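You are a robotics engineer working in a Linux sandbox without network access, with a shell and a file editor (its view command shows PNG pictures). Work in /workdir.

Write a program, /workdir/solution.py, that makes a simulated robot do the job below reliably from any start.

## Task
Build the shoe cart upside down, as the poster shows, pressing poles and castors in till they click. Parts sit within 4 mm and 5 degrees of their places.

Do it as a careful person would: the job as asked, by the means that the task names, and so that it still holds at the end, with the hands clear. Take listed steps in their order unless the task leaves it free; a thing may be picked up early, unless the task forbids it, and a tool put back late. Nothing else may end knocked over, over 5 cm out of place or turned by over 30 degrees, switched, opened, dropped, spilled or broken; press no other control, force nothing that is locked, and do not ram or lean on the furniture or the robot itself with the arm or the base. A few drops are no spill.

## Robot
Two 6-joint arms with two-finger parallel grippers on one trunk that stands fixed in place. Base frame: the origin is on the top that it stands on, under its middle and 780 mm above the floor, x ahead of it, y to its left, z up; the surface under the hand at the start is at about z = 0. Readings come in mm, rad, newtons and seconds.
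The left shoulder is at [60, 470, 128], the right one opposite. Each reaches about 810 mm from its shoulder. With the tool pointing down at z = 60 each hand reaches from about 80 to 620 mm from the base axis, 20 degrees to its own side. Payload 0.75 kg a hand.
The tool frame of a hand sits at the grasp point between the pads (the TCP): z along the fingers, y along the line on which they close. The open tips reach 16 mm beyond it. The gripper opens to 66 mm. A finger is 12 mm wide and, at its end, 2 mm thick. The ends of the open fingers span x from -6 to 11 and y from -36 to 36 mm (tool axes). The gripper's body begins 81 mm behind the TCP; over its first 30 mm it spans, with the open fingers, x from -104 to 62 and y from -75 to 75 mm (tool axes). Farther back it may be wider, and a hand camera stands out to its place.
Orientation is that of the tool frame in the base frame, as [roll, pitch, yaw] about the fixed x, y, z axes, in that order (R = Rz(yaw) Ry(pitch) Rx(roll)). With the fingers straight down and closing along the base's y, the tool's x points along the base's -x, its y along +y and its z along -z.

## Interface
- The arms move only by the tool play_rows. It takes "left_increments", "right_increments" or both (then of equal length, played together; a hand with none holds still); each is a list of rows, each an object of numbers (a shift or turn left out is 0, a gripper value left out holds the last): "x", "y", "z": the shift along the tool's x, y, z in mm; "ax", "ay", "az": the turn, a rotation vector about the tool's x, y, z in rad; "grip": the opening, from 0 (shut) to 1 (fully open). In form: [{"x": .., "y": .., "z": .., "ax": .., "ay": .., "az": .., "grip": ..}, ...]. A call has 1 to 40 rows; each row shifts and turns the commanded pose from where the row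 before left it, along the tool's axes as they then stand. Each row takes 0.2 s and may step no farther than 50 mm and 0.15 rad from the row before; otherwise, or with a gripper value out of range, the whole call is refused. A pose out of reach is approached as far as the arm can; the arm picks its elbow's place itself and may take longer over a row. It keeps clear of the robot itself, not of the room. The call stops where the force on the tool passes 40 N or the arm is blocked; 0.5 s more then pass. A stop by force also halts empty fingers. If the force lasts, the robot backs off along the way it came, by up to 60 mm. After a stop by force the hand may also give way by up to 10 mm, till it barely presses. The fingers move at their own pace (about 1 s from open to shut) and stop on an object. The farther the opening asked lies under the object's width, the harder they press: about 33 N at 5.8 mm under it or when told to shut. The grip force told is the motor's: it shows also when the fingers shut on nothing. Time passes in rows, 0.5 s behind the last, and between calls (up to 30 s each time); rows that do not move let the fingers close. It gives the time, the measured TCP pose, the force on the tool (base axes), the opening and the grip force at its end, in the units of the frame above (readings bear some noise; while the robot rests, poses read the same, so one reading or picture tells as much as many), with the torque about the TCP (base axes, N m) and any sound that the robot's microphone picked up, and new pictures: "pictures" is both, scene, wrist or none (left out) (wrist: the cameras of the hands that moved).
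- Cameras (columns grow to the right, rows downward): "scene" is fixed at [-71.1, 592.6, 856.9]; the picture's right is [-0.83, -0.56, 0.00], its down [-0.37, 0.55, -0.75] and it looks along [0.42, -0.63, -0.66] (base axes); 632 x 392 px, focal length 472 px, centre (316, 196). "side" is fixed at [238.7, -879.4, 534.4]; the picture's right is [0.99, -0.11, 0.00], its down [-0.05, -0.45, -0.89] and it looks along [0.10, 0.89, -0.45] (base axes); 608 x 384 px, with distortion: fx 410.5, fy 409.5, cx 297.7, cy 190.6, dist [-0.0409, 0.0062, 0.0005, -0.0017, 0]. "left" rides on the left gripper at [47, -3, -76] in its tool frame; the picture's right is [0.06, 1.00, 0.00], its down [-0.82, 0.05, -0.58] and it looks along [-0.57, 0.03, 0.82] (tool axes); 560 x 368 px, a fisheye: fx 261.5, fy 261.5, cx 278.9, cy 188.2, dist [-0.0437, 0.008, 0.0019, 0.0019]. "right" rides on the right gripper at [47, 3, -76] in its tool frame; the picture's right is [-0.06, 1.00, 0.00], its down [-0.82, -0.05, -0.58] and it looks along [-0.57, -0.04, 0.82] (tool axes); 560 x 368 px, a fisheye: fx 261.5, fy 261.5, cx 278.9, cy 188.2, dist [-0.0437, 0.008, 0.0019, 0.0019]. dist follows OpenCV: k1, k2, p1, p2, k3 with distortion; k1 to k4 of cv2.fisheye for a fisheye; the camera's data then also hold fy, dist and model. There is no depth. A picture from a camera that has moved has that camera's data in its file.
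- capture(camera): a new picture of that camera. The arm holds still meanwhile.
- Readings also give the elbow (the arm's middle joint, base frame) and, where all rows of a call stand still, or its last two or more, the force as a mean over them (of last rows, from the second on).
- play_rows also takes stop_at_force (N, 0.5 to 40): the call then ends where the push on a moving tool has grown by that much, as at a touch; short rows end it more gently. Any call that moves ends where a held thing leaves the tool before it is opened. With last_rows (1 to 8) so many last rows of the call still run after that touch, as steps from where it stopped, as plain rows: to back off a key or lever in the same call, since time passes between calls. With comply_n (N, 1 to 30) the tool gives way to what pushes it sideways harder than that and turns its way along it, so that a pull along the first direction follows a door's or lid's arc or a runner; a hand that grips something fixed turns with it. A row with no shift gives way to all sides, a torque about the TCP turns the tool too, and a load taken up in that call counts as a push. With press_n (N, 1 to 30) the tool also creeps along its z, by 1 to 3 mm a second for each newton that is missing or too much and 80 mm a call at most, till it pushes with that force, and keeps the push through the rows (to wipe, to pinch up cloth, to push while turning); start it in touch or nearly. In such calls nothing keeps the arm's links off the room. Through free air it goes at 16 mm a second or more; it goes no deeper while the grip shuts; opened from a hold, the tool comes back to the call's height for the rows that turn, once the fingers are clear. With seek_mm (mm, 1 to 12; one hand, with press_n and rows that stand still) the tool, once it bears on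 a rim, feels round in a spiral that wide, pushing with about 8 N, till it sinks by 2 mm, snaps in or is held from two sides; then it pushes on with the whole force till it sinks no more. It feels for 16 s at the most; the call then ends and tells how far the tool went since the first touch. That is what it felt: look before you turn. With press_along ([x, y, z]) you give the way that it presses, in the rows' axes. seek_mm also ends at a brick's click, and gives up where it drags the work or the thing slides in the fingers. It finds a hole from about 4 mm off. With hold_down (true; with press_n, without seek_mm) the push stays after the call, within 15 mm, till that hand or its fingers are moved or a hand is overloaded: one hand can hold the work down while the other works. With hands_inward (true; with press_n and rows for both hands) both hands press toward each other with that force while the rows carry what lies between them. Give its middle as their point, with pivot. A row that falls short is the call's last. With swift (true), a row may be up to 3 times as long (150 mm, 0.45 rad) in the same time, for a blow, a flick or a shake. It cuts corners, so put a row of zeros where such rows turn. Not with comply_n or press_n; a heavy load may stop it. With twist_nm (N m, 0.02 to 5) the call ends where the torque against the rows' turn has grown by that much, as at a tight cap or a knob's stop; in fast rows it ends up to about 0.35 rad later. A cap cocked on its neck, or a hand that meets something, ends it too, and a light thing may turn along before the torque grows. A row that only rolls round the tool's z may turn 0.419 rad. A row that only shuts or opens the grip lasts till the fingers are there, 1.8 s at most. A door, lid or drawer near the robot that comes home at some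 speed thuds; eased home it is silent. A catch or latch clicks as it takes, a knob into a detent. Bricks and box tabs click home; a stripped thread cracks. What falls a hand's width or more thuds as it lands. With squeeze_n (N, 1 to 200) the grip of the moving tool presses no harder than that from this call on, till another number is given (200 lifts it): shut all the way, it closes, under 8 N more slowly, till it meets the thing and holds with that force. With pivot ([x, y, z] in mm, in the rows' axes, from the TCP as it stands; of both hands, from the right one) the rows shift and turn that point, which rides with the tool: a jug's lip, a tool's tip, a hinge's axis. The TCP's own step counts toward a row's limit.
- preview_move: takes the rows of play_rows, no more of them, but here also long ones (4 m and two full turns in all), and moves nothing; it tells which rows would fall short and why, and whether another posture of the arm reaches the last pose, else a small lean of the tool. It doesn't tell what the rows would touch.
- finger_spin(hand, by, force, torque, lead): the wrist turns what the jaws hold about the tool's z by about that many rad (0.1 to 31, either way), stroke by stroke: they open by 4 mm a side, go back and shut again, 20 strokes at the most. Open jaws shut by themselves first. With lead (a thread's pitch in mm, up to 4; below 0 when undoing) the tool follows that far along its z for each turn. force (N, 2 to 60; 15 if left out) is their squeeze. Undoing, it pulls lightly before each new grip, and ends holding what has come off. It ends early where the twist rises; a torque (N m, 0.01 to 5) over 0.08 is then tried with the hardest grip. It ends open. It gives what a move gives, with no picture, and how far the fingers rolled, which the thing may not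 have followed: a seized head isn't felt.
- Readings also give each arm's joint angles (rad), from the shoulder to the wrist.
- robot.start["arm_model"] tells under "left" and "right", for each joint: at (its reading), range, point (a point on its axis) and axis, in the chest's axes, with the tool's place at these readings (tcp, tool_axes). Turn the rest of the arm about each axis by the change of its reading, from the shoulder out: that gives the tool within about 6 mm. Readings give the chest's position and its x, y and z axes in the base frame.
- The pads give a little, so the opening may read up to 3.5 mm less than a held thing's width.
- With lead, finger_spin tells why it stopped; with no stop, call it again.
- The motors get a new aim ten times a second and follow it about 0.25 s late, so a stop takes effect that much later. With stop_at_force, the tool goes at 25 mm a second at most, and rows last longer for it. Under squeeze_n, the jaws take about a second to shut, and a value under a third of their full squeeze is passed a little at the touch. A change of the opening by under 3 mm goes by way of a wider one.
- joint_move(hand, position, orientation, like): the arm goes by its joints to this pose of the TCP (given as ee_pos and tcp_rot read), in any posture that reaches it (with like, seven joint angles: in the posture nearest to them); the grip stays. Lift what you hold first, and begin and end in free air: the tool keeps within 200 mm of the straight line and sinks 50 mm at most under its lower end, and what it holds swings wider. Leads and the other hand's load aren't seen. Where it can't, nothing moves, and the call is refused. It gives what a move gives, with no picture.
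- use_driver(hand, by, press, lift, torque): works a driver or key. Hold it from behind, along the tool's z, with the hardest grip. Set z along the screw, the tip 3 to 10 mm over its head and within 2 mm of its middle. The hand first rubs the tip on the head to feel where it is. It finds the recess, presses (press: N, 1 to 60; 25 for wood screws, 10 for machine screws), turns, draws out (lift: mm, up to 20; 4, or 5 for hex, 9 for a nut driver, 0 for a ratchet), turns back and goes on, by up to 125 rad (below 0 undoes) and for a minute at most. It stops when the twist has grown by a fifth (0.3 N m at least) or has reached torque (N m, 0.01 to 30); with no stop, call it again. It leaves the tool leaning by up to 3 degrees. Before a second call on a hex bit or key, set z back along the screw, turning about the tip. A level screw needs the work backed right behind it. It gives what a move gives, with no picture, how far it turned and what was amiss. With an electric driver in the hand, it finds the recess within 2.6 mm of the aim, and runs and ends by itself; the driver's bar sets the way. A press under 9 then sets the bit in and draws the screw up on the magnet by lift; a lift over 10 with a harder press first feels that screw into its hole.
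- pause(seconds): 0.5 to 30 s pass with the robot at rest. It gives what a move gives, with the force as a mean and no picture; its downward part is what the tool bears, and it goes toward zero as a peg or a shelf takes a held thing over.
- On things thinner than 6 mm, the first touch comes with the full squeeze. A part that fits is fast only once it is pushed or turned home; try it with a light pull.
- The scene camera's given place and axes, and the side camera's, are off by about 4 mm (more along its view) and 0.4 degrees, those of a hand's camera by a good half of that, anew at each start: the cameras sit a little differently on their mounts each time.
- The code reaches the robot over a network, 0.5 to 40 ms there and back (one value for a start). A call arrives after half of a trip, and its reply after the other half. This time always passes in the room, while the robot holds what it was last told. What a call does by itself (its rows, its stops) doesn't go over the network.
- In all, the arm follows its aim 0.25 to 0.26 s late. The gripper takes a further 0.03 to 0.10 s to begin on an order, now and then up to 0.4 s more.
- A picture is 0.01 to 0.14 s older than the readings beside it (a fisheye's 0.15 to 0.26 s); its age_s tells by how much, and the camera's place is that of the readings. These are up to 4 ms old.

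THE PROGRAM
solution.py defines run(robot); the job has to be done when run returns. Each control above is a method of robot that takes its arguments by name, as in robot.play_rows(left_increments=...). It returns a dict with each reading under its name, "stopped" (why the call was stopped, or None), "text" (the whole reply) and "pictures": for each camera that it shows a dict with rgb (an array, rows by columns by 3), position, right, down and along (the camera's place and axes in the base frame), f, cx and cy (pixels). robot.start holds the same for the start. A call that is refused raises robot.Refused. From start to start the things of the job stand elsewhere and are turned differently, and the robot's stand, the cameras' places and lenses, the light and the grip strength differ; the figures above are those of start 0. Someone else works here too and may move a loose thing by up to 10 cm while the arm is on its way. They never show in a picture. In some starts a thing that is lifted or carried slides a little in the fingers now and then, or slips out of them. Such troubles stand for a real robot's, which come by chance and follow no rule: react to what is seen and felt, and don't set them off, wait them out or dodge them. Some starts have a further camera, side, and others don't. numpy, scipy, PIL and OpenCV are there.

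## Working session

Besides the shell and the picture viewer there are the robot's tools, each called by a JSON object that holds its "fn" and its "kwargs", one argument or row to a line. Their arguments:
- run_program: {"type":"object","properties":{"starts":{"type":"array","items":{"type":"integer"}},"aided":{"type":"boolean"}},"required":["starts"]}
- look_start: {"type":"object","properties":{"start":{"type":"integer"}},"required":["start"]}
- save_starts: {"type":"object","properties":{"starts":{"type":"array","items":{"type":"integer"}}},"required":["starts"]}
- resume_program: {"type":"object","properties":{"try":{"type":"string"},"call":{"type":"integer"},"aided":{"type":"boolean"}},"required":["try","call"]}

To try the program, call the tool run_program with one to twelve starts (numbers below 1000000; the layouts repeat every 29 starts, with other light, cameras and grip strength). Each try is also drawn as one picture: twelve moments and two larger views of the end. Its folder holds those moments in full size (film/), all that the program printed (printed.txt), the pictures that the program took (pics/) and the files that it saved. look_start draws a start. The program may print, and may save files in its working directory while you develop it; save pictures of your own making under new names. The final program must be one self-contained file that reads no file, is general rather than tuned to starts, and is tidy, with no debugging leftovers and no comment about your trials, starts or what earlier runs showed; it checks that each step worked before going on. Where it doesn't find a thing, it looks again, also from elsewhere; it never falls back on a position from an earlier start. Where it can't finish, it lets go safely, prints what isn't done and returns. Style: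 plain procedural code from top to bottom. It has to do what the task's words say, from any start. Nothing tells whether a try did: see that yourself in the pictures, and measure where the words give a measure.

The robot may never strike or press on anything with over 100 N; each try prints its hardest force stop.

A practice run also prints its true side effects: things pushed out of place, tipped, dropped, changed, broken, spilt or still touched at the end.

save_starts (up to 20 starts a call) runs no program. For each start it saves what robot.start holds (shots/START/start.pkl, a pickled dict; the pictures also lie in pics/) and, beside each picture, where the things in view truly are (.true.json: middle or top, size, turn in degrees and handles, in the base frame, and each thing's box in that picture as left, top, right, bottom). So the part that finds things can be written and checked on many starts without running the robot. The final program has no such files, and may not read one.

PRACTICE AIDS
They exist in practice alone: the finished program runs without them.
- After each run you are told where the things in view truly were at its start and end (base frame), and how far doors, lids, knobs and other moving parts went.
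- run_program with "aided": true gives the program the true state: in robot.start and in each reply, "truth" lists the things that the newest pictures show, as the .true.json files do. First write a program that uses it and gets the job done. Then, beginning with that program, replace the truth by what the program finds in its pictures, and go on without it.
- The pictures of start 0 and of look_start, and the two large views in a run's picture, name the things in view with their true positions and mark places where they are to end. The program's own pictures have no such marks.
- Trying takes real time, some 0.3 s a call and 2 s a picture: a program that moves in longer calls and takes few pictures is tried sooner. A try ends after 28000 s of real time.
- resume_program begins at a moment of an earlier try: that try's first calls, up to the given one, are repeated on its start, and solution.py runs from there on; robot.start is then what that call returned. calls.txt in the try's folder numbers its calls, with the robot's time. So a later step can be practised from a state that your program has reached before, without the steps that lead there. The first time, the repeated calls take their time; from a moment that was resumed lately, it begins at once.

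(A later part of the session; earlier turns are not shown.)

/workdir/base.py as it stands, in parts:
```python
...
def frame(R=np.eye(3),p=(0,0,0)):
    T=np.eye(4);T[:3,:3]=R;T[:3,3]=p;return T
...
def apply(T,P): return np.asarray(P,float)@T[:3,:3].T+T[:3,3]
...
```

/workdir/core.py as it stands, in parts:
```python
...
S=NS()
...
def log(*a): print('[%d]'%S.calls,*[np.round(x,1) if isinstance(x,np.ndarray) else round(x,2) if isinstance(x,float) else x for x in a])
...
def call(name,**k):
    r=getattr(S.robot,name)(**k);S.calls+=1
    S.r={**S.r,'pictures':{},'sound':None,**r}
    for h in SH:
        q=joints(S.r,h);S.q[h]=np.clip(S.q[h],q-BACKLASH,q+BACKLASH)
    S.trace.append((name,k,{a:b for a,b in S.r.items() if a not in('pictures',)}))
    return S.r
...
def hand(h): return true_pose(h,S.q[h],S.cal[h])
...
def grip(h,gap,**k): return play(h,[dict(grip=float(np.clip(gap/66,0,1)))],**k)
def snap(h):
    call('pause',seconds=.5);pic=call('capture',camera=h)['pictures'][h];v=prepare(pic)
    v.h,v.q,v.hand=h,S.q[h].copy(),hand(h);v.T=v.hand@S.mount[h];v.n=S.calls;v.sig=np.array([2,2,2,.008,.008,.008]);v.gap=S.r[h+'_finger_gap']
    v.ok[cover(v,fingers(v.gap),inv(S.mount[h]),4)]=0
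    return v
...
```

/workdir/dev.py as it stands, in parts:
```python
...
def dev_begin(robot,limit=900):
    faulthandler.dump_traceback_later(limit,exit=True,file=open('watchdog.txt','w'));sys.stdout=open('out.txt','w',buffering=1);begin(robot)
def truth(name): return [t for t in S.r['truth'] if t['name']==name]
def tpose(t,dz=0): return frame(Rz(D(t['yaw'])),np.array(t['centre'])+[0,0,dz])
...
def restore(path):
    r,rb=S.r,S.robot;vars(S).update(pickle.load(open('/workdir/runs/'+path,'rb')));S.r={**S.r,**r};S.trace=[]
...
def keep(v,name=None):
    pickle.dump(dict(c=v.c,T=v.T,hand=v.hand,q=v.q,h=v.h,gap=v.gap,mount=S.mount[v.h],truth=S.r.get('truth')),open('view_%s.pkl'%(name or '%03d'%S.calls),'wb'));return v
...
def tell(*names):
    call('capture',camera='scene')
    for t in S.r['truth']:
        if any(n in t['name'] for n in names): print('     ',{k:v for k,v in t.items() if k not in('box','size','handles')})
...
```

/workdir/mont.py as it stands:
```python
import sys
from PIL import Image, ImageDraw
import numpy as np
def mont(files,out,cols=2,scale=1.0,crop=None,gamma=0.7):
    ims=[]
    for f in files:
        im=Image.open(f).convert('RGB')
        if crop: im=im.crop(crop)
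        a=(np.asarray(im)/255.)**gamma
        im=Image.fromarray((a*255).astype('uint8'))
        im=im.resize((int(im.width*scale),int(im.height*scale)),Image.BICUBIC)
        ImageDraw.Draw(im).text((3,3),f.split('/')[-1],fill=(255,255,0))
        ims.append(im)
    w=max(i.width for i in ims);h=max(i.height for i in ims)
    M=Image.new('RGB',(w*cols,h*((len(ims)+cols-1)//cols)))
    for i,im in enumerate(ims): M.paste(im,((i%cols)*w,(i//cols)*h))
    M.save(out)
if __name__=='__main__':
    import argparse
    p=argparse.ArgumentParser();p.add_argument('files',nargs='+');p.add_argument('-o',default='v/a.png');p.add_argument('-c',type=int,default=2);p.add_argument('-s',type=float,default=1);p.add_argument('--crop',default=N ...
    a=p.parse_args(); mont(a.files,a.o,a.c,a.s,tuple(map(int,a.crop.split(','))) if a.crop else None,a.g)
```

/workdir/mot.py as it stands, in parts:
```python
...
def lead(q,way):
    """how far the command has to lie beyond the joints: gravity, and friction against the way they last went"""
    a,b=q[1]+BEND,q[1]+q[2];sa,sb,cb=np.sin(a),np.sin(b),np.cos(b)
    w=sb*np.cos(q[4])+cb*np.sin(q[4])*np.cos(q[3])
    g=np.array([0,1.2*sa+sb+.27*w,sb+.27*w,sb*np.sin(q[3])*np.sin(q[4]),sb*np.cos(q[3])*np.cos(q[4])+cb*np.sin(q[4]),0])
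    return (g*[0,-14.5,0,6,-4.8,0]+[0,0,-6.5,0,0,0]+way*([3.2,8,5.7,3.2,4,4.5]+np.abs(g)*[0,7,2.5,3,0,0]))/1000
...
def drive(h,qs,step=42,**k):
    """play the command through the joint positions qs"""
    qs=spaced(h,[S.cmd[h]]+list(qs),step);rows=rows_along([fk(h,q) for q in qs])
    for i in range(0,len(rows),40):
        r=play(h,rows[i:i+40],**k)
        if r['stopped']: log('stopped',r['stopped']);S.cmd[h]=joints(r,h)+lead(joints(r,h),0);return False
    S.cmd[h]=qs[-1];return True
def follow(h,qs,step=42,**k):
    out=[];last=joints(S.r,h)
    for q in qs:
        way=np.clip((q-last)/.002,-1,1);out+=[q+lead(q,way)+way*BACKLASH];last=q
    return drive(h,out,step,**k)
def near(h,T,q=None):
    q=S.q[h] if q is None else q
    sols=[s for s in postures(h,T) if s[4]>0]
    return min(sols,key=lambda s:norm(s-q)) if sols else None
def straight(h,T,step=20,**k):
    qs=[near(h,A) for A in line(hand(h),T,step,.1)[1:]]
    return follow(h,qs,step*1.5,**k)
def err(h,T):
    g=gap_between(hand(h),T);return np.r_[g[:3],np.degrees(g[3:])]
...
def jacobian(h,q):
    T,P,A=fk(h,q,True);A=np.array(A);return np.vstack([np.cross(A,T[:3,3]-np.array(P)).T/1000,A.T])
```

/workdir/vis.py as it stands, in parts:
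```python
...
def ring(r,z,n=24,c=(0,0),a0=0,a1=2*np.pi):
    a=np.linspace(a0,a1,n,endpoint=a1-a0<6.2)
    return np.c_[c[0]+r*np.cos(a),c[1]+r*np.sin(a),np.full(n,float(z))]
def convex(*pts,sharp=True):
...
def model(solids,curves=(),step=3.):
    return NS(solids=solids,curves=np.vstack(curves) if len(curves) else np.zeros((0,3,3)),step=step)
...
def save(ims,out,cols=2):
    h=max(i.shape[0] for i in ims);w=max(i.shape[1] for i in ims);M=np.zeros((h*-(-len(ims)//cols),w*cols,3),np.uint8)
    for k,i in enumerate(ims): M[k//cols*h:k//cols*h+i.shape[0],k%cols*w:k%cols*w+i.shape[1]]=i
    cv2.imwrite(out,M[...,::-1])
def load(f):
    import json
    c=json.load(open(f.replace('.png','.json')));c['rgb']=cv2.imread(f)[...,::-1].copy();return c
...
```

```bash
cd /workdir
python - <<'E'
from PIL import Image
import numpy as np
def crop(n,box,s=4):
    im=Image.open(f'runs/005_start0/pics/{n}_right.png').convert('RGB').crop(box);a=(np.asarray(im)/255.)**.75
    return Image.fromarray((a*255).astype('uint8')).resize((im.width*s,im.height*s),Image.BICUBIC)
L=[crop('024',(210,35,370,155)),crop('032',(210,10,370,130)),crop('028',(220,20,380,140)),crop('006',(220,25,380,145)),crop('017',(205,5,365,125)),crop('009',(210,15,370,135))]
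M=Image.new('RGB',(640*3,480*2))
for i,im in enumerate(L): M.paste(im,(i%3*640,i//3*480))
M.save('v/a.png')
E
```

```text
(no output)
```

View /workdir/v/a.png

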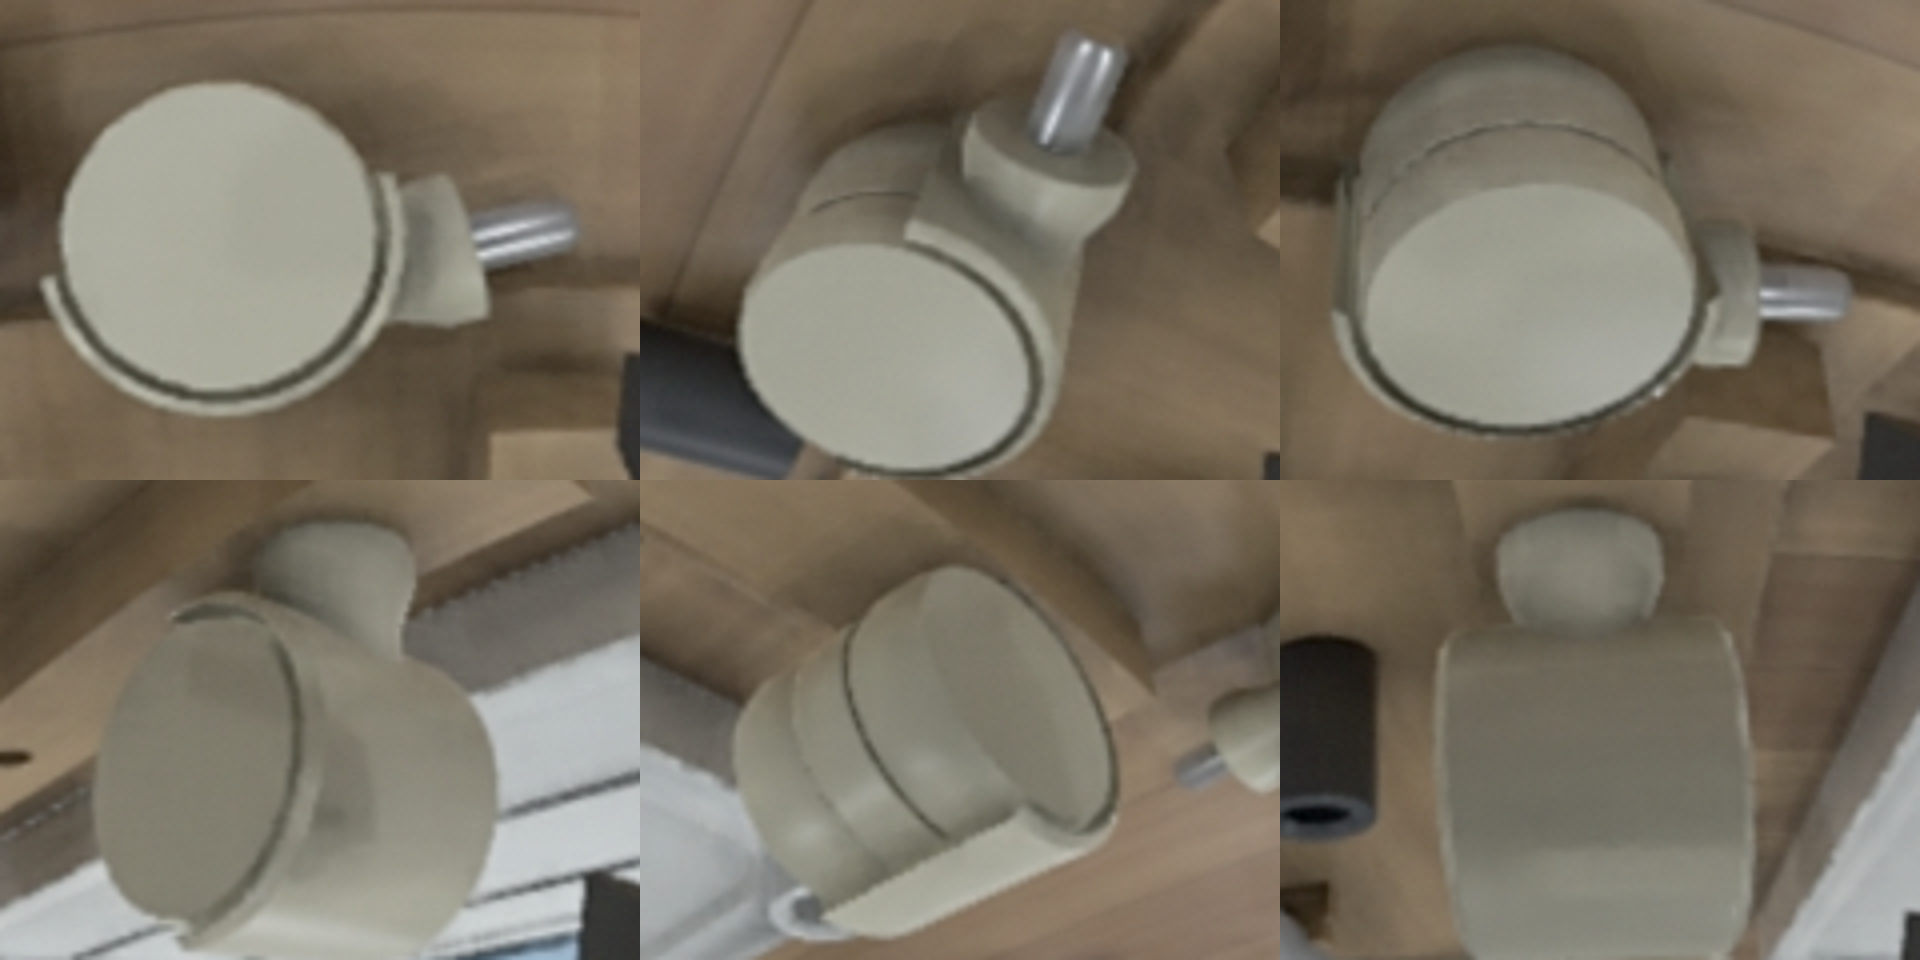

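```bash
cd /workdir; cat >> mot.py <<'E'
STIFF=np.array([100,200,400,72,125,30.])
def push(h,q,F,step=6):
    return drive(h,[q+lead(q,0)+jacobian(h,q).T@np.r_[F,0,0,0]/STIFF],step)
E
cat >> dev.py <<'E'
def castor(r=21.,w=17.3,rh=23.5,a0=82,a1=280,off=12.,rb=10.5,zb=32.,rs=4.5,zs=47.):
    side=lambda P:P[:,[0,2,1]]
    parts=[convex(side(ring(r,-w,28)),side(ring(r,w,28))),convex(*[side(ring(rh,y,17,(0,0),D(a0),D(a1))) for y in(-w,w)],sharp=False),
           convex(ring(rb,-14,16,(-off,0)),ring(rb,-zb,16,(-off,0))),convex(ring(rs,-zb,10,(-off,0)),ring(rs,-zs,10,(-off,0)))]
    return model(parts,step=2.5)
CASTOR=castor()
E
cat > solution.py <<'E'
import sys;sys.path.insert(0,'/workdir')
from dev import *
def up(T,z): return frame(p=(0,0,z))@T
def back(T,z): return T@frame(p=(0,0,-z))
def run(robot):
    dev_begin(robot,500);restore('011_start0/state.pkl');h=S.h='right';o='left'
    T=frame(aim(0,D(45)),(271,-173,59))
    follow(h,[near(h,up(back(T,50),100)),near(h,back(T,50))]);keep(snap(h));straight(h,back(T,15));straight(h,T,8);log(err(h,T));keep(snap(h))
    grip(h,0);log(S.r['right_finger_gap'],S.r['right_grasp_force']);straight(h,up(T,120),10);keep(snap(h));tell('castor ','wheel')
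    for dip in (90,110,0,45):
        follow(h,[near(h,frame(aim(D(-10),D(dip)),(330,-173,200)))]);keep(snap(h))
    T=frame(aim(D(10),D(45)),(300,0,80));follow(h,[near(h,up(T,100))]);straight(h,up(T,-25),6);log(err(h,T));q=S.q[h].copy();keep(snap(h))
    for f in (8,16,24):
        push(h,q,[0,0,-f]);keep(snap(h));log(f,err(h,T),S.r['right_mean force'])
    push(h,q,[0,0,0]);straight(h,up(T,40));keep(snap(h));straight(h,up(T,-25));grip(h,66);straight(h,up(T,120))
    # the one on its side: wheel centre (193,-223,22), stem toward +y
    T=frame(aim(D(-90),D(88)),(193,-223,26))
    follow(h,[near(h,up(T,150))]);straight(h,up(T,60));keep(snap(h));straight(h,T,8);log(err(h,T));keep(snap(h))
    grip(h,0);log(S.r['right_finger_gap'],S.r['right_grasp_force']);keep(snap(h));straight(h,up(T,150),10);keep(snap(h))
    T=frame(aim(D(50),D(5)),(230,-96,100));follow(h,[near(h,up(T,100))]);keep(snap(h));tell('castor ','wheel')
E
```

```text
(no output)
```

{"fn": "resume_program", "kwargs": {
  "try": "011_start0",
  "call": 43,
  "aided": true
}}

```text
start 0: the program ran to its end; ended at 149 s after 61 calls; force stops 0; side effects: kit castor is still touched; picture: runs/015_start0/film.png
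truly, at the start (base frame, mm): white cart shelf middle [385.0, 5.0, 17.0], turned 0.0 degrees; blue cart shelf middle [385.0, 270.0, 17.0], turned 0.0 degrees; castor sleeve middle [315.0, -223.0, 25.0], turned 162.0 degrees; castor sleeve middle [177.0, -271.0, 11.0], turned 90.0 degrees; castor sleeve middle [597.0, -322.0, 11.0], turned 113.0 degrees; castor sleeve middle [576.0, -291.0, 11.0], turned 171.0 degrees; cart pole middle [385.0, -273.0, 28.0], turned -90.0 degrees; castor middle [269.0, -173.0, 35.0], turned -90.0 degrees; cart pole middle [385.0, -313.0, 28.0], turned -90.0 degrees; castor middle [189.0, -200.0, 21.0], turned 178.0 degrees; cart pole middle [385.0, -353.0, 28.0], turned -90.0 degrees; castor middle [591.0, -206.0, 8.0], turned 172.0 degrees; cart pole middle [385.0, -393.0, 28.0], turned -90.0 degrees; castor middle [442.0, -174.0, 33.0], turned 19.0 degrees; lid of the brown polish middle [280.0, -480.0, 16.0], turned -80.0 degrees; sponge middle [290.0, 500.0, 16.0]
truly, at the end (base frame, mm): white cart shelf middle [385.0, 5.0, 17.0], turned 0.0 degrees; blue cart shelf middle [385.0, 270.0, 17.0], turned 0.0 degrees; castor sleeve middle [315.0, -223.0, 25.0], turned 162.0 degrees; castor sleeve middle [177.0, -271.0, 11.0], turned 90.0 degrees; castor sleeve middle [597.0, -322.0, 11.0], turned 113.0 degrees; castor sleeve middle [576.0, -291.0, 11.0], turned 171.0 degrees; cart pole middle [385.0, -273.0, 28.0], turned -90.0 degrees; castor middle [269.0, -4.0, 29.0], turned -82.0 degrees; cart pole middle [385.0, -313.0, 28.0], turned -90.0 degrees; castor middle [228.0, -105.0, 172.0], turned -127.0 degrees; cart pole middle [385.0, -353.0, 28.0], turned -90.0 degrees; castor middle [591.0, -206.0, 8.0], turned 172.0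 degrees; cart pole middle [385.0, -393.0, 28.0], turned -90.0 degrees; castor middle [442.0, -174.0, 33.0], turned 19.0 degrees; second cart wheel pair middle [225.0, -99.0, 194.0], turned to -1.2 degrees (shut 0.0, open 360.0); first cart wheel pair middle [287.0, -2.0, 43.0], turned to -6.4 degrees (shut 0.0, open 360.0)
truly, parts that move: first cart wheel pair turns from 0 (shut) to 360 (open) degrees: -0 at the start, -6.4 to 1.7 on the way, -6.4 at the end; second cart wheel pair turns from 0 (shut) to 360 (open) degrees: 0.8 at the start, -1.3 to 0.8 on the way, -1.2 at the end; fourth cart wheel pair turns from 0 (shut) to 360 (open) degrees: -1.2 at the start, -1.2 to -1.2 on the way, -1.2 at the end; right drawer of the bench slides from 0 (shut) to 360 (open) mm: 0 at the start, 0 to 0 on the way, 0 at the end
```

```bash
cd /workdir; cat runs/015_start0/out.txt | cut -c1-300;  python mont.py runs/015_start0/pics/*right.png -c 4 -s .85 -o v/a.png
```

```text
[48] [-0.1 -1.3  0.3 -0.3  0.2  0.2]
[51] 35.1 33.3
      {'name': 'castor sleeve', 'centre': [315.0, -223.0, 25.0], 'yaw': 162.0, 'tilt': 0, 'foot_top_z': [8.0, 42.0]}
      {'name': 'castor sleeve', 'centre': [177.0, -271.0, 11.0], 'yaw': 90.0, 'tilt': 90, 'foot_top_z': [-3.0, 25.0]}
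      {'name': 'castor sleeve', 'centre': [597.0, -322.0, 11.0], 'yaw': 113.0, 'tilt': 90, 'foot_top_z': [-5.0, 27.0]}
      {'name': 'castor sleeve', 'centre': [576.0, -291.0, 11.0], 'yaw': 171.0, 'tilt': 90, 'foot_top_z': [-3.0, 25.0]}
      {'name': 'first cart wheel pair', 'centre': [268.0, -174.0, 183.0], 'moves': 'turns', 'axis': [-0.06, -1.0, -0.04], 'pivot': [268.0, -174.0, 183.0], 'now': -2.6, 'shut_open': [0.0, 360.0]}
      {'name': 'second cart wheel pair', 'centre': [193.0, -224.0, 22.0], 'moves': 'turns', 'axis': [-0.24, 0.01, 0.97], 'pivot': [193.0, -224.0, 22.0], 'now': 0.8, 'shut_open': [0.0, 360.0]}
[69] [-4.  -1.8 13.8 -0.8  1.3 -0.1]
[74] 8 [-4.  -2.5 13.6 -1.   1.3 -0.2] [0.37, 0.05, 5.51]
[77] 16 [-3.9 -2.4 13.8 -1.   1.2 -0.1] [0.59, -0.56, 12.03]
[80] 24 [-3.7 -2.2 15.1 -0.9  1.1 -0.1] [3.28, 2.19, 17.54]
[92] [ 0.9 -2.1  0.6 -0.2  0.2 -0.4]
[95] 43.8 32.0
      {'name': 'castor sleeve', 'centre': [315.0, -223.0, 25.0], 'yaw': 162.0, 'tilt': 0, 'foot_top_z': [8.0, 42.0]}
      {'name': 'castor sleeve', 'centre': [177.0, -271.0, 11.0], 'yaw': 90.0, 'tilt': 90, 'foot_top_z': [-3.0, 25.0]}
      {'name': 'castor sleeve', 'centre': [597.0, -322.0, 11.0], 'yaw': 113.0, 'tilt': 90, 'foot_top_z': [-5.0, 27.0]}
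      {'name': 'castor sleeve', 'centre': [576.0, -291.0, 11.0], 'yaw': 171.0, 'tilt': 90, 'foot_top_z': [-3.0, 25.0]}
      {'name': 'second cart wheel pair', 'centre': [225.0, -99.0, 194.0], 'moves': 'turns', 'axis': [-0.6, -0.79, 0.14], 'pivot': [225.0, -99.0, 194.0], 'now': -1.2, 'shut_open': [0.0, 360.0]}
      {'name': 'first cart wheel pair', 'centre': [287.0, -2.0, 43.0], 'moves': 'turns', 'axis': [0.14, -0.99, 0.0], 'pivot': [287.0, -2.0, 43.0], 'now': -6.4, 'shut_open': [0.0, 360.0]}
```

View /workdir/v/a.png

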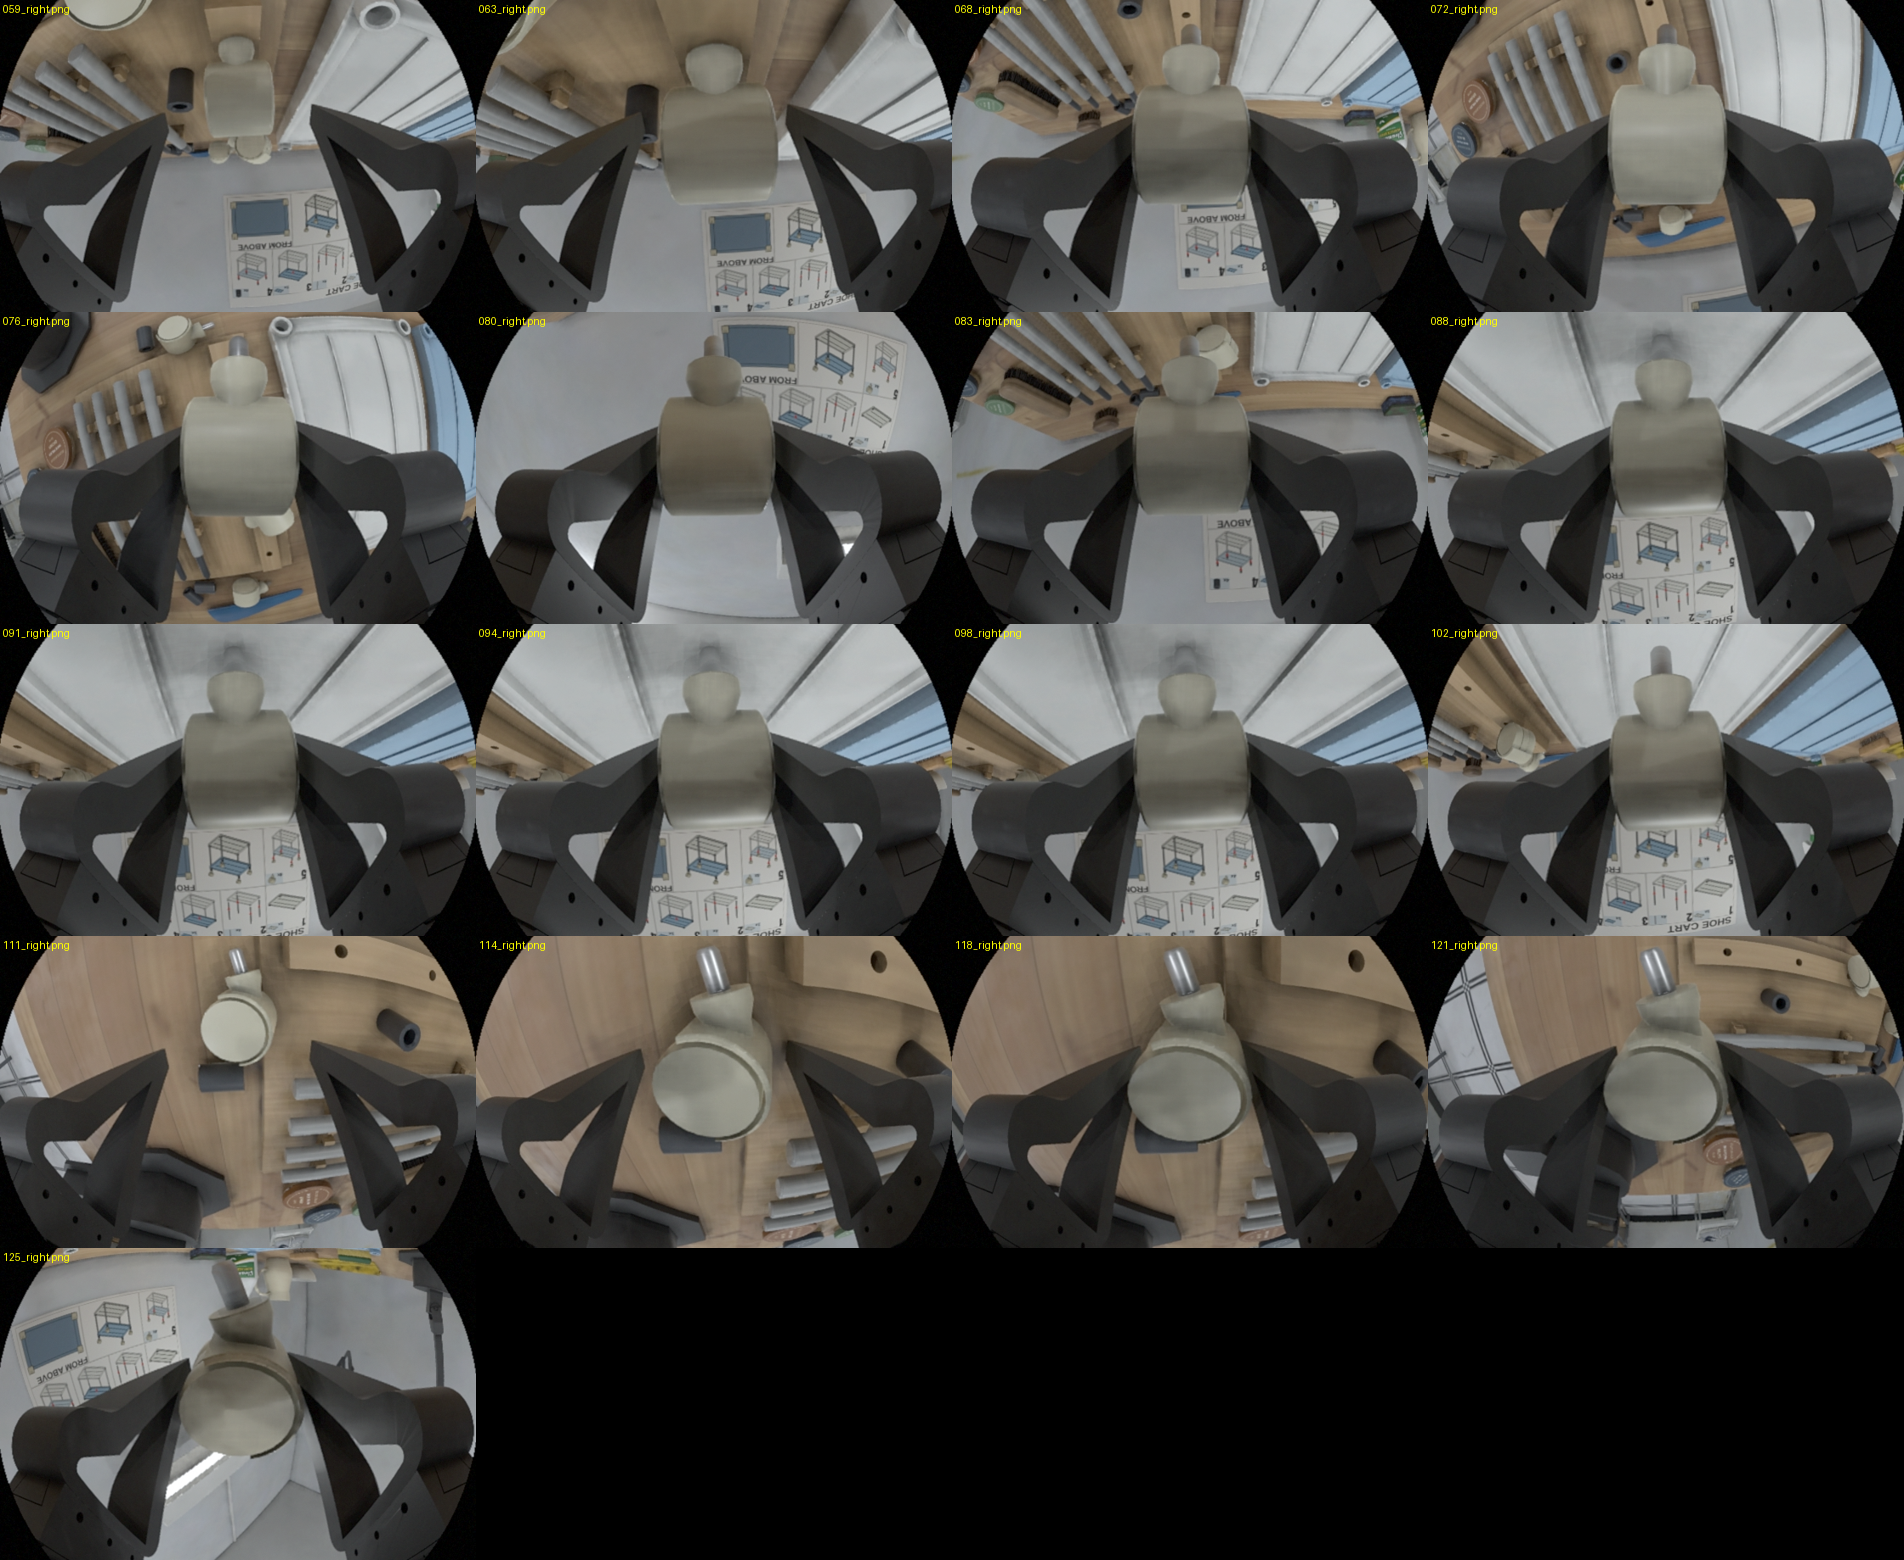

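```bash
cd /workdir
python - <<'E'
import json
for t in json.load(open('shots/0/pics/000_scene.true.json'))['things']:
    if 'shelf' in t['name'] or 'board' in t['name']: print(t)
E
python mont.py runs/005_start0/pics/0{48,51,55}_right.png runs/005_start0/pics/0{60,64,67,71}_left.png runs/003_start0/pics/02[01]_left.png -c 3 -s 1.15 -o v/a.png
```

```text
{'name': 'white cart shelf', 'centre': [385.0, 5.0, 17.0], 'size': [360.0, 230.0, 34.0], 'yaw': 0.0, 'tilt': 0, 'foot_top_z': [0.0, 34.0], 'box': [203, 200, 382, 333]}
{'name': 'blue cart shelf', 'centre': [385.0, 270.0, 17.0], 'size': [360.0, 230.0, 34.0], 'yaw': 0.0, 'tilt': 0, 'foot_top_z': [0.0, 34.0], 'box': [114, 264, 319, 392]}
```

View /workdir/v/a.png

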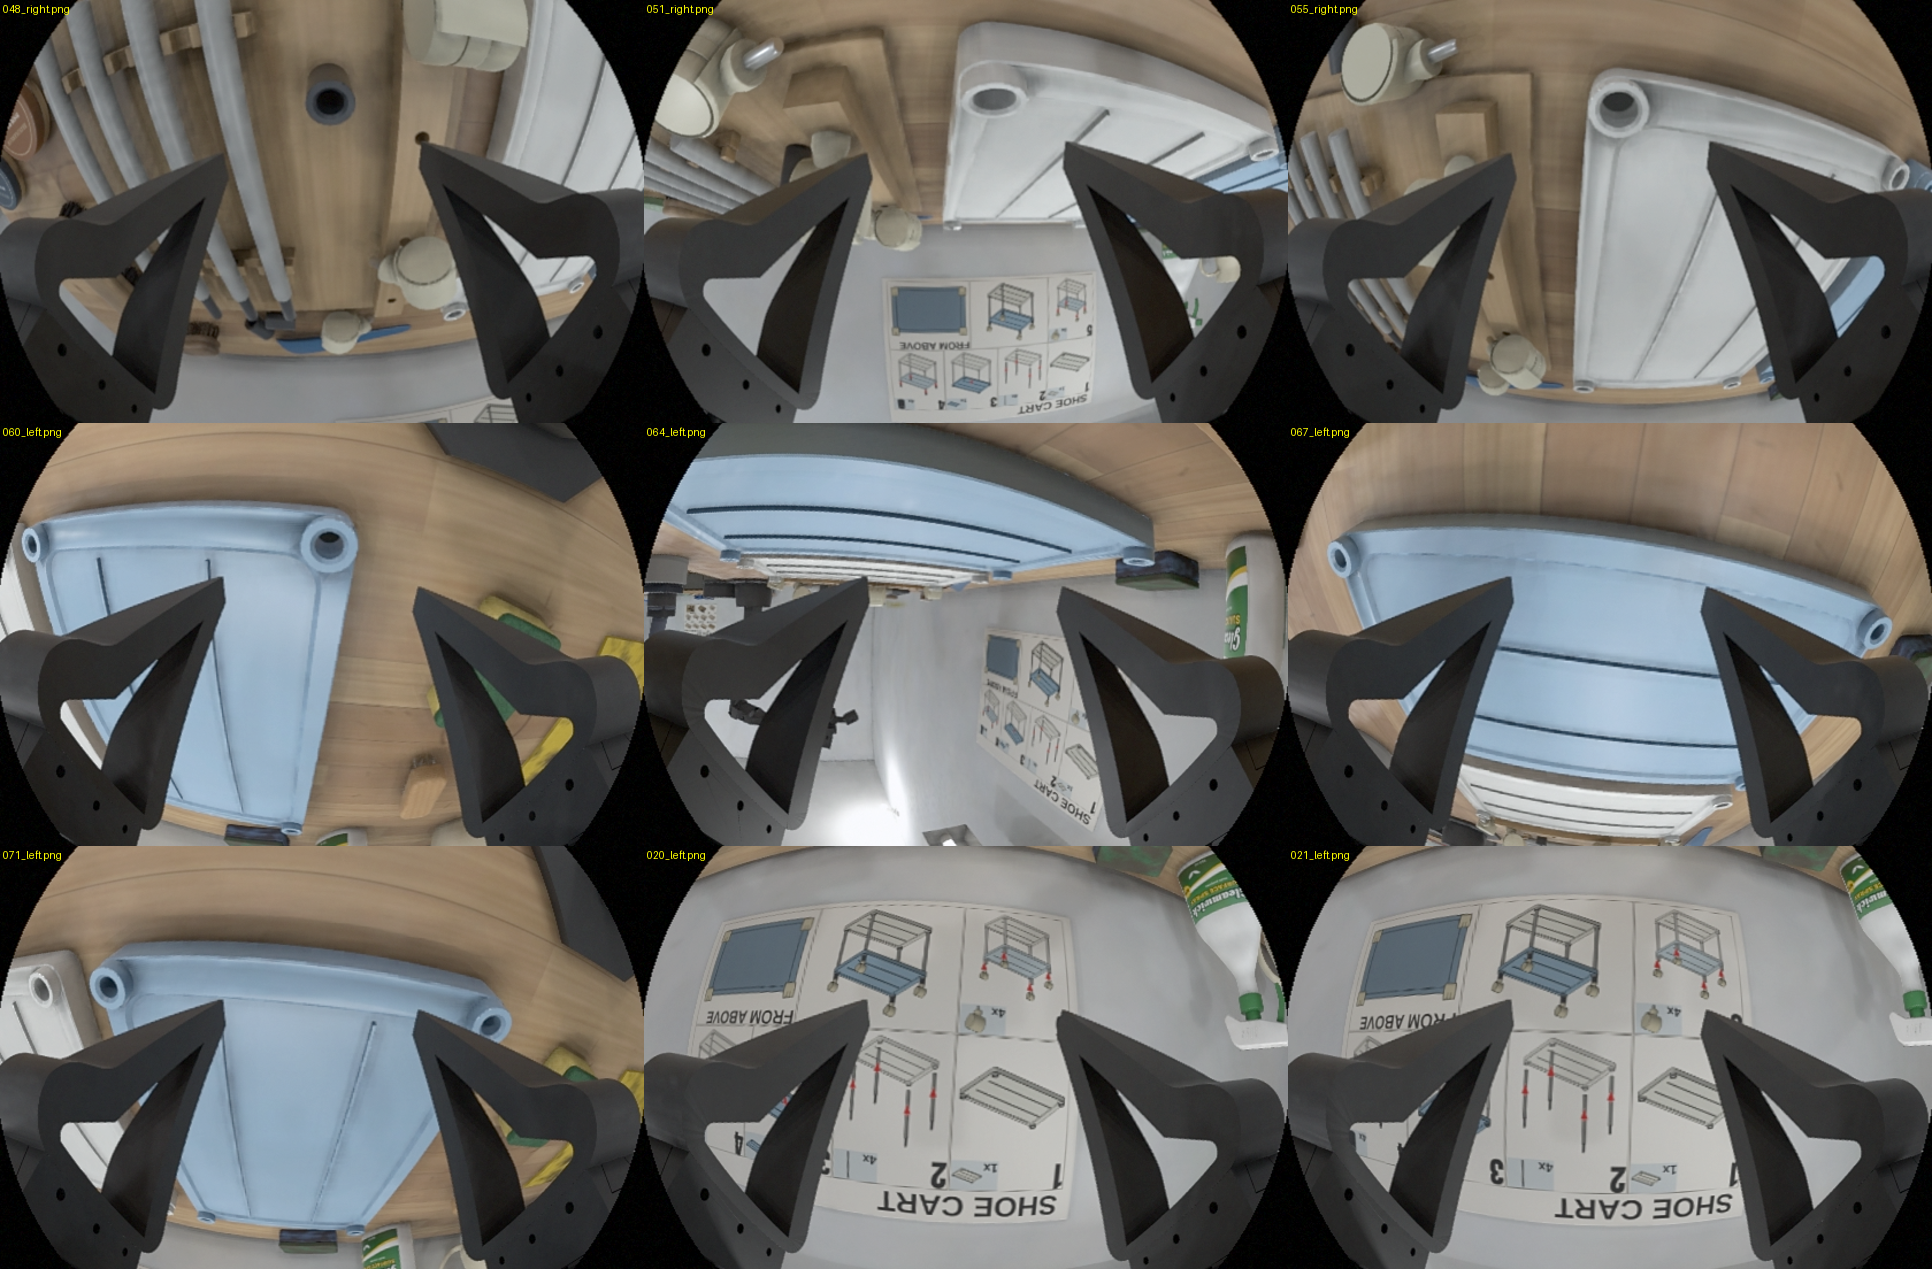

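```bash
cd /workdir; cat >> mot.py <<'E'
def up(T,z): return frame(p=(0,0,z))@T
def back(T,z): return T@frame(p=(0,0,-z))
E
cat > solution.py <<'E'
import sys;sys.path.insert(0,'/workdir')
from dev import *
def run(robot):
    dev_begin(robot,500);restore('011_start0/state.pkl');h=S.h='left'
    grip(h,0)
    for az,pts in ((0,[(385,y) for y in (392,383,379,375,370,363,350,300,270)]+[(300,115),(300,110),(300,100)]),(-90,[(x,270) for x in (207,211,215,220,227,240)])):
        for p in pts:
            T=frame(aim(D(az),D(90)),(*p,52))@frame(p=(-3.4,0,0));follow(h,[near(h,up(T,10))]);straight(h,T,8);straight(h,T,8)
            for z in range(6,60,6):
                straight(h,up(T,-z),6);e=err(h,up(T,-z))
                if e[2]<-5: break
            log(p,apply(hand(h),(3.4,0,17)),S.r['left_wrist_force']);straight(h,up(T,10))
E
```

```text
(no output)
```

{"fn": "resume_program", "kwargs": {
  "try": "011_start0",
  "call": 43,
  "aided": true
}}

```text
start 0: the program ran to its end; ended at 247 s after 173 calls; force stops 6, the hardest at 50 N; side effects: none; picture: runs/016_start0/film.png
truly, at the start (base frame, mm): white cart shelf middle [385.0, 5.0, 17.0], turned 0.0 degrees; blue cart shelf middle [385.0, 270.0, 17.0], turned 0.0 degrees; castor sleeve middle [315.0, -223.0, 25.0], turned 162.0 degrees; castor sleeve middle [177.0, -271.0, 11.0], turned 90.0 degrees; castor sleeve middle [597.0, -322.0, 11.0], turned 113.0 degrees; castor sleeve middle [576.0, -291.0, 11.0], turned 171.0 degrees; cart pole middle [385.0, -273.0, 28.0], turned -90.0 degrees; castor middle [269.0, -173.0, 35.0], turned -90.0 degrees; cart pole middle [385.0, -313.0, 28.0], turned -90.0 degrees; castor middle [189.0, -200.0, 21.0], turned 178.0 degrees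; cart pole middle [385.0, -353.0, 28.0], turned -90.0 degrees; castor middle [591.0, -206.0, 8.0], turned 172.0 degrees; cart pole middle [385.0, -393.0, 28.0], turned -90.0 degrees; castor middle [442.0, -174.0, 33.0], turned 19.0 degrees; lid of the brown polish middle [280.0, -480.0, 16.0], turned -80.0 degrees; sponge middle [290.0, 500.0, 16.0]
truly, at the end (base frame, mm): white cart shelf middle [386.0, 1.0, 17.0], turned 0.0 degrees; blue cart shelf middle [419.0, 231.0, 17.0], turned 0.0 degrees; castor sleeve middle [315.0, -223.0, 25.0], turned 162.0 degrees; castor sleeve middle [177.0, -271.0, 11.0], turned 90.0 degrees; castor sleeve middle [597.0, -322.0, 11.0], turned 113.0 degrees; castor sleeve middle [576.0, -291.0, 11.0], turned 171.0 degrees; cart pole middle [385.0, -273.0, 28.0], turned -90.0 degrees; castor middle [269.0, -173.0, 35.0], turned -90.0 degrees; cart pole middle [385.0, -313.0, 28.0], turned -90.0 degrees; castor middle [189.0, -200.0, 21.0], turned 178.0 degrees; cart pole middle [385.0, -353.0, 28.0], turned -90.0 degrees; castor middle [591.0, -206.0, 8.0], turned 172.0 degrees; cart pole middle [385.0, -393.0, 28.0], turned -90.0 degrees; castor middle [442.0, -174.0, 33.0], turned 19.0 degrees; sponge middle [290.0, 500.0, 16.0]; nail brush middle [450.0, 500.0, 17.0], turned 10.0 degrees
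truly, parts that move: first cart wheel pair turns from 0 (shut) to 360 (open) degrees: -0 at the start, -0 to -0 on the way, -0 at the end; fourth cart wheel pair turns from 0 (shut) to 360 (open) degrees: -1.2 at the start, -1.2 to -1.2 on the way, -1.2 at the end
```

```bash
cd /workdir; cat runs/016_start0/out.txt | cut -c1-250
```

```text
[54] (385, 392) [386.2 392.7  -1.3] [-5.7, 4.7, 19.5]
[65] (385, 383) [385.7 382.7  -1.4] [-8.0, 3.0, 26.0]
[76] (385, 379) [386.  379.7  -1.6] [-6.1, 3.7, 28.6]
[87] (385, 375) [387.7 375.5  -1.3] [-5.0, 3.1, 25.0]
[98] (385, 370) [386.7 370.7  -1.3] [-7.4, 5.5, 22.7]
[109] (385, 363) [387.2 362.5  -1. ] [-4.9, 2.1, 27.2]
[116] (385, 350) [386.4 349.4  23.5] [-4.2, 2.3, 22.3]
[124] (385, 300) [386.2 298.6  19.4] [-6.2, 2.6, 25.2]
[132] (385, 270) [386.5 269.5  18.9] [-5.6, 4.2, 25.6]
[139] (300, 115) [299.1 112.5  22.6] [-2.0, -1.6, 19.2]
[146] (300, 110) [300.9 108.7  24.7] [-1.7, 2.1, 18.3]
[153] (300, 100) [300.9  98.7  24.4] [-1.6, 2.8, 17.8]
[164] stopped stopped in row 2 (left hand): the force on the tool passed its limit at 47 N (the readings are from after the stop); the commanded pose is now the measured one
[164] (207, 270) [207.3 268.6  -1.1] [-0.4, 1.3, -0.3]
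[175] stopped stopped in row 1 (left hand): the force on the tool passed its limit at 50 N (the readings are from after the stop); the commanded pose is now the measured one
[175] (211, 270) [210.  270.   -1.7] [-0.6, 2.2, 1.5]
[186] stopped stopped in row 2 (left hand): the force on the tool passed its limit at 49 N (the readings are from after the stop); the commanded pose is now the measured one
[186] (215, 270) [214.5 270.5  -1. ] [0.1, 2.3, 1.8]
[197] stopped stopped in row 1 (left hand): the force on the tool passed its limit at 48 N (the readings are from after the stop); the commanded pose is now the measured one
[197] (220, 270) [219.5 270.   -1.4] [-0.3, 2.6, 1.7]
[208] stopped stopped in row 2 (left hand): the force on the tool passed its limit at 48 N (the readings are from after the stop); the commanded pose is now the measured one
[208] (227, 270) [225.5 270.8  -1.5] [-0.8, 2.2, 2.2]
[215] stopped stopped in row 2 (left hand): the force on the tool passed its limit at 40 N (the readings are from after the stop); the commanded pose is now the measured one
[215] (240, 270) [239.6 269.8  23.6] [-0.2, 0.3, 5.4]
```

```bash
cd /workdir
cat > solution.py <<'E'
import sys;sys.path.insert(0,'/workdir')
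from dev import *
def run(robot):
    dev_begin(robot,500);restore('011_start0/state.pkl');h=S.h='left'
    grip(h,0)
    for p in [(450,270+y) for y in (70,85,91,96,100,104,108)]+[(385+x,270) for x in (140,152,160,166,172)]:
        T=frame(aim(D(0 if p[0]==450 else 90),D(90)),(*p,49))@frame(p=(-3.4,0,0));follow(h,[near(h,up(T,10))]);straight(h,T,8)
        straight(h,up(T,-16),4);call('pause',seconds=.5)
        log(p,apply(hand(h),(3.4,0,17)),S.r['left_mean force']);straight(h,up(T,10))
    tell('blue');B=tpose(truth('blue cart shelf')[0],-17)
    # near left boss, closing along the diagonal
    c=apply(B,SOCKETS[1]);T=frame(aim(D(58.6),D(90)),c+[0,0,7.5])@frame(p=(-3.4,0,0))
    follow(h,[near(h,up(T,80))]);grip(h,40);straight(h,up(T,25));straight(h,T,6);straight(h,T,6);log(err(h,T));keep(snap(h))
    grip(h,0);log(S.r['left_finger_gap'],S.r['left_grasp_force'],err(h,T))
    for z in (10,25,50,90):
        straight(h,up(T,z),5);keep(snap(h));log(z,err(h,up(T,z)),S.r['left_finger_gap'],S.r['left_mean force'],S.r['left_wrist_torque']);tell('blue')
E
```

```text
(no output)
```

{"fn": "resume_program", "kwargs": {
  "try": "011_start0",
  "call": 43,
  "aided": true
}}

```text
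start 0: the program ran to its end; ended at 167 s after 86 calls; force stops 0; side effects: none; picture: runs/017_start0/film.png
truly, at the start (base frame, mm): white cart shelf middle [385.0, 5.0, 17.0], turned 0.0 degrees; blue cart shelf middle [385.0, 270.0, 17.0], turned 0.0 degrees; castor sleeve middle [315.0, -223.0, 25.0], turned 162.0 degrees; castor sleeve middle [177.0, -271.0, 11.0], turned 90.0 degrees; castor sleeve middle [597.0, -322.0, 11.0], turned 113.0 degrees; castor sleeve middle [576.0, -291.0, 11.0], turned 171.0 degrees; cart pole middle [385.0, -273.0, 28.0], turned -90.0 degrees; castor middle [269.0, -173.0, 35.0], turned -90.0 degrees; cart pole middle [385.0, -313.0, 28.0], turned -90.0 degrees; castor middle [189.0, -200.0, 21.0], turned 178.0 degrees; cart pole middle [385.0, -353.0, 28.0], turned -90.0 degrees; castor middle [591.0, -206.0, 8.0], turned 172.0 degrees; cart pole middle [385.0, -393.0, 28.0], turned -90.0 degrees; castor middle [442.0, -174.0, 33.0], turned 19.0 degrees; lid of the brown polish middle [280.0, -480.0, 16.0], turned -80.0 degrees; sponge middle [290.0, 500.0, 16.0]
truly, at the end (base frame, mm): white cart shelf middle [385.0, 5.0, 17.0], turned 0.0 degrees; blue cart shelf middle [397.0, 259.0, 17.0], turned -7.0 degrees; castor sleeve middle [315.0, -223.0, 25.0], turned 162.0 degrees; castor sleeve middle [177.0, -271.0, 11.0], turned 90.0 degrees; castor sleeve middle [597.0, -322.0, 11.0], turned 113.0 degrees; castor sleeve middle [576.0, -291.0, 11.0], turned 171.0 degrees; cart pole middle [385.0, -273.0, 28.0], turned -90.0 degrees; castor middle [269.0, -173.0, 35.0], turned -90.0 degrees; cart pole middle [385.0, -313.0, 28.0], turned -90.0 degrees; castor middle [189.0, -200.0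, 21.0], turned 178.0 degrees; cart pole middle [385.0, -353.0, 28.0], turned -90.0 degrees; castor middle [591.0, -206.0, 8.0], turned 172.0 degrees; cart pole middle [385.0, -393.0, 28.0], turned -90.0 degrees; castor middle [442.0, -174.0, 33.0], turned 19.0 degrees; sponge middle [290.0, 500.0, 16.0]; nail brush middle [450.0, 500.0, 17.0], turned 10.0 degrees
```

```bash
cd /workdir; cat runs/017_start0/out.txt | cut -c1-250; python mont.py $(ls runs/017_start0/pics/*left.png | head -3) $(ls runs/017_start0/pics/*scene.png | tail -3) -c 3 -s 1 -o v/a.png
```

```text
[48] (450, 340) [450.1 340.6  19.8] [-3.56, 1.44, 17.94]
[53] (450, 355) [451.  353.8  19.9] [-3.84, 0.27, 20.06]
[58] (450, 361) [451.  360.5  19.8] [-2.61, 0.27, 18.12]
[63] (450, 366) [451.  365.1  19.6] [-2.07, 0.39, 17.82]
[68] (450, 370) [451.3 368.8  23.3] [-3.83, 0.22, 22.02]
[73] (450, 374) [451.7 373.3  24.2] [-3.98, 0.85, 22.2]
[78] (450, 378) [451.9 376.9  23.3] [-4.58, 0.72, 23.31]
[83] (525, 270) [525.6 270.2  20.1] [-2.15, 0.42, 14.31]
[88] (537, 270) [537.2 268.6  20.6] [-0.99, -0.16, 16.29]
[93] (545, 270) [546.7 268.9  24.2] [-0.75, 0.03, 18.28]
[98] (551, 270) [552.8 268.6  23.9] [0.65, 0.01, 17.28]
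[103] (557, 270) [559.5 268.7  24. ] [-0.41, 0.08, 17.92]
      {'name': 'blue cart shelf', 'centre': [389.0, 269.0, 17.0], 'yaw': 0.0, 'tilt': 0, 'foot_top_z': [0.0, 34.0]}
[110] [-0.2  0.   0.7  0.1  0.2  0.1]
[113] 24.9 32.7 [-1.1  0.1 -0.3  0.1  0.2 -0. ]
[116] 10 [ 1.1 -0.1  2.2 -0.2 -0.3 -0.1] 25.0 [0.93, 0.19, -6.69] [0.13, 0.23, 0.01]
      {'name': 'blue cart shelf', 'centre': [390.0, 268.0, 21.0], 'yaw': 0.0, 'tilt': 1, 'foot_top_z': [0.0, 42.0]}
[120] 25 [ 0.7 -0.7  1.9 -0.4 -0.7 -0.2] 25.0 [0.95, -0.57, -6.88] [0.17, 0.31, 0.0]
      {'name': 'blue cart shelf', 'centre': [389.0, 268.0, 29.0], 'yaw': 0.0, 'tilt': 3, 'foot_top_z': [0.0, 57.0]}
[124] 50 [ 0.4 -0.4  2.1 -0.2 -0.5 -0.1] 25.3 [1.22, 0.15, -6.11] [0.2, 0.23, 0.08]
      {'name': 'blue cart shelf', 'centre': [386.0, 266.0, 41.0], 'yaw': -1.0, 'tilt': 7, 'foot_top_z': [-1.0, 82.0]}
[128] 90 [ 0.1 -0.2  0.5  0.  -0.1 -0.1] 0.1 [0.86, 0.01, -3.64] [-0.1, -0.07, 0.01]
      {'name': 'blue cart shelf', 'centre': [397.0, 259.0, 17.0], 'yaw': -7.0, 'tilt': 0, 'foot_top_z': [0.0, 34.0]}
```

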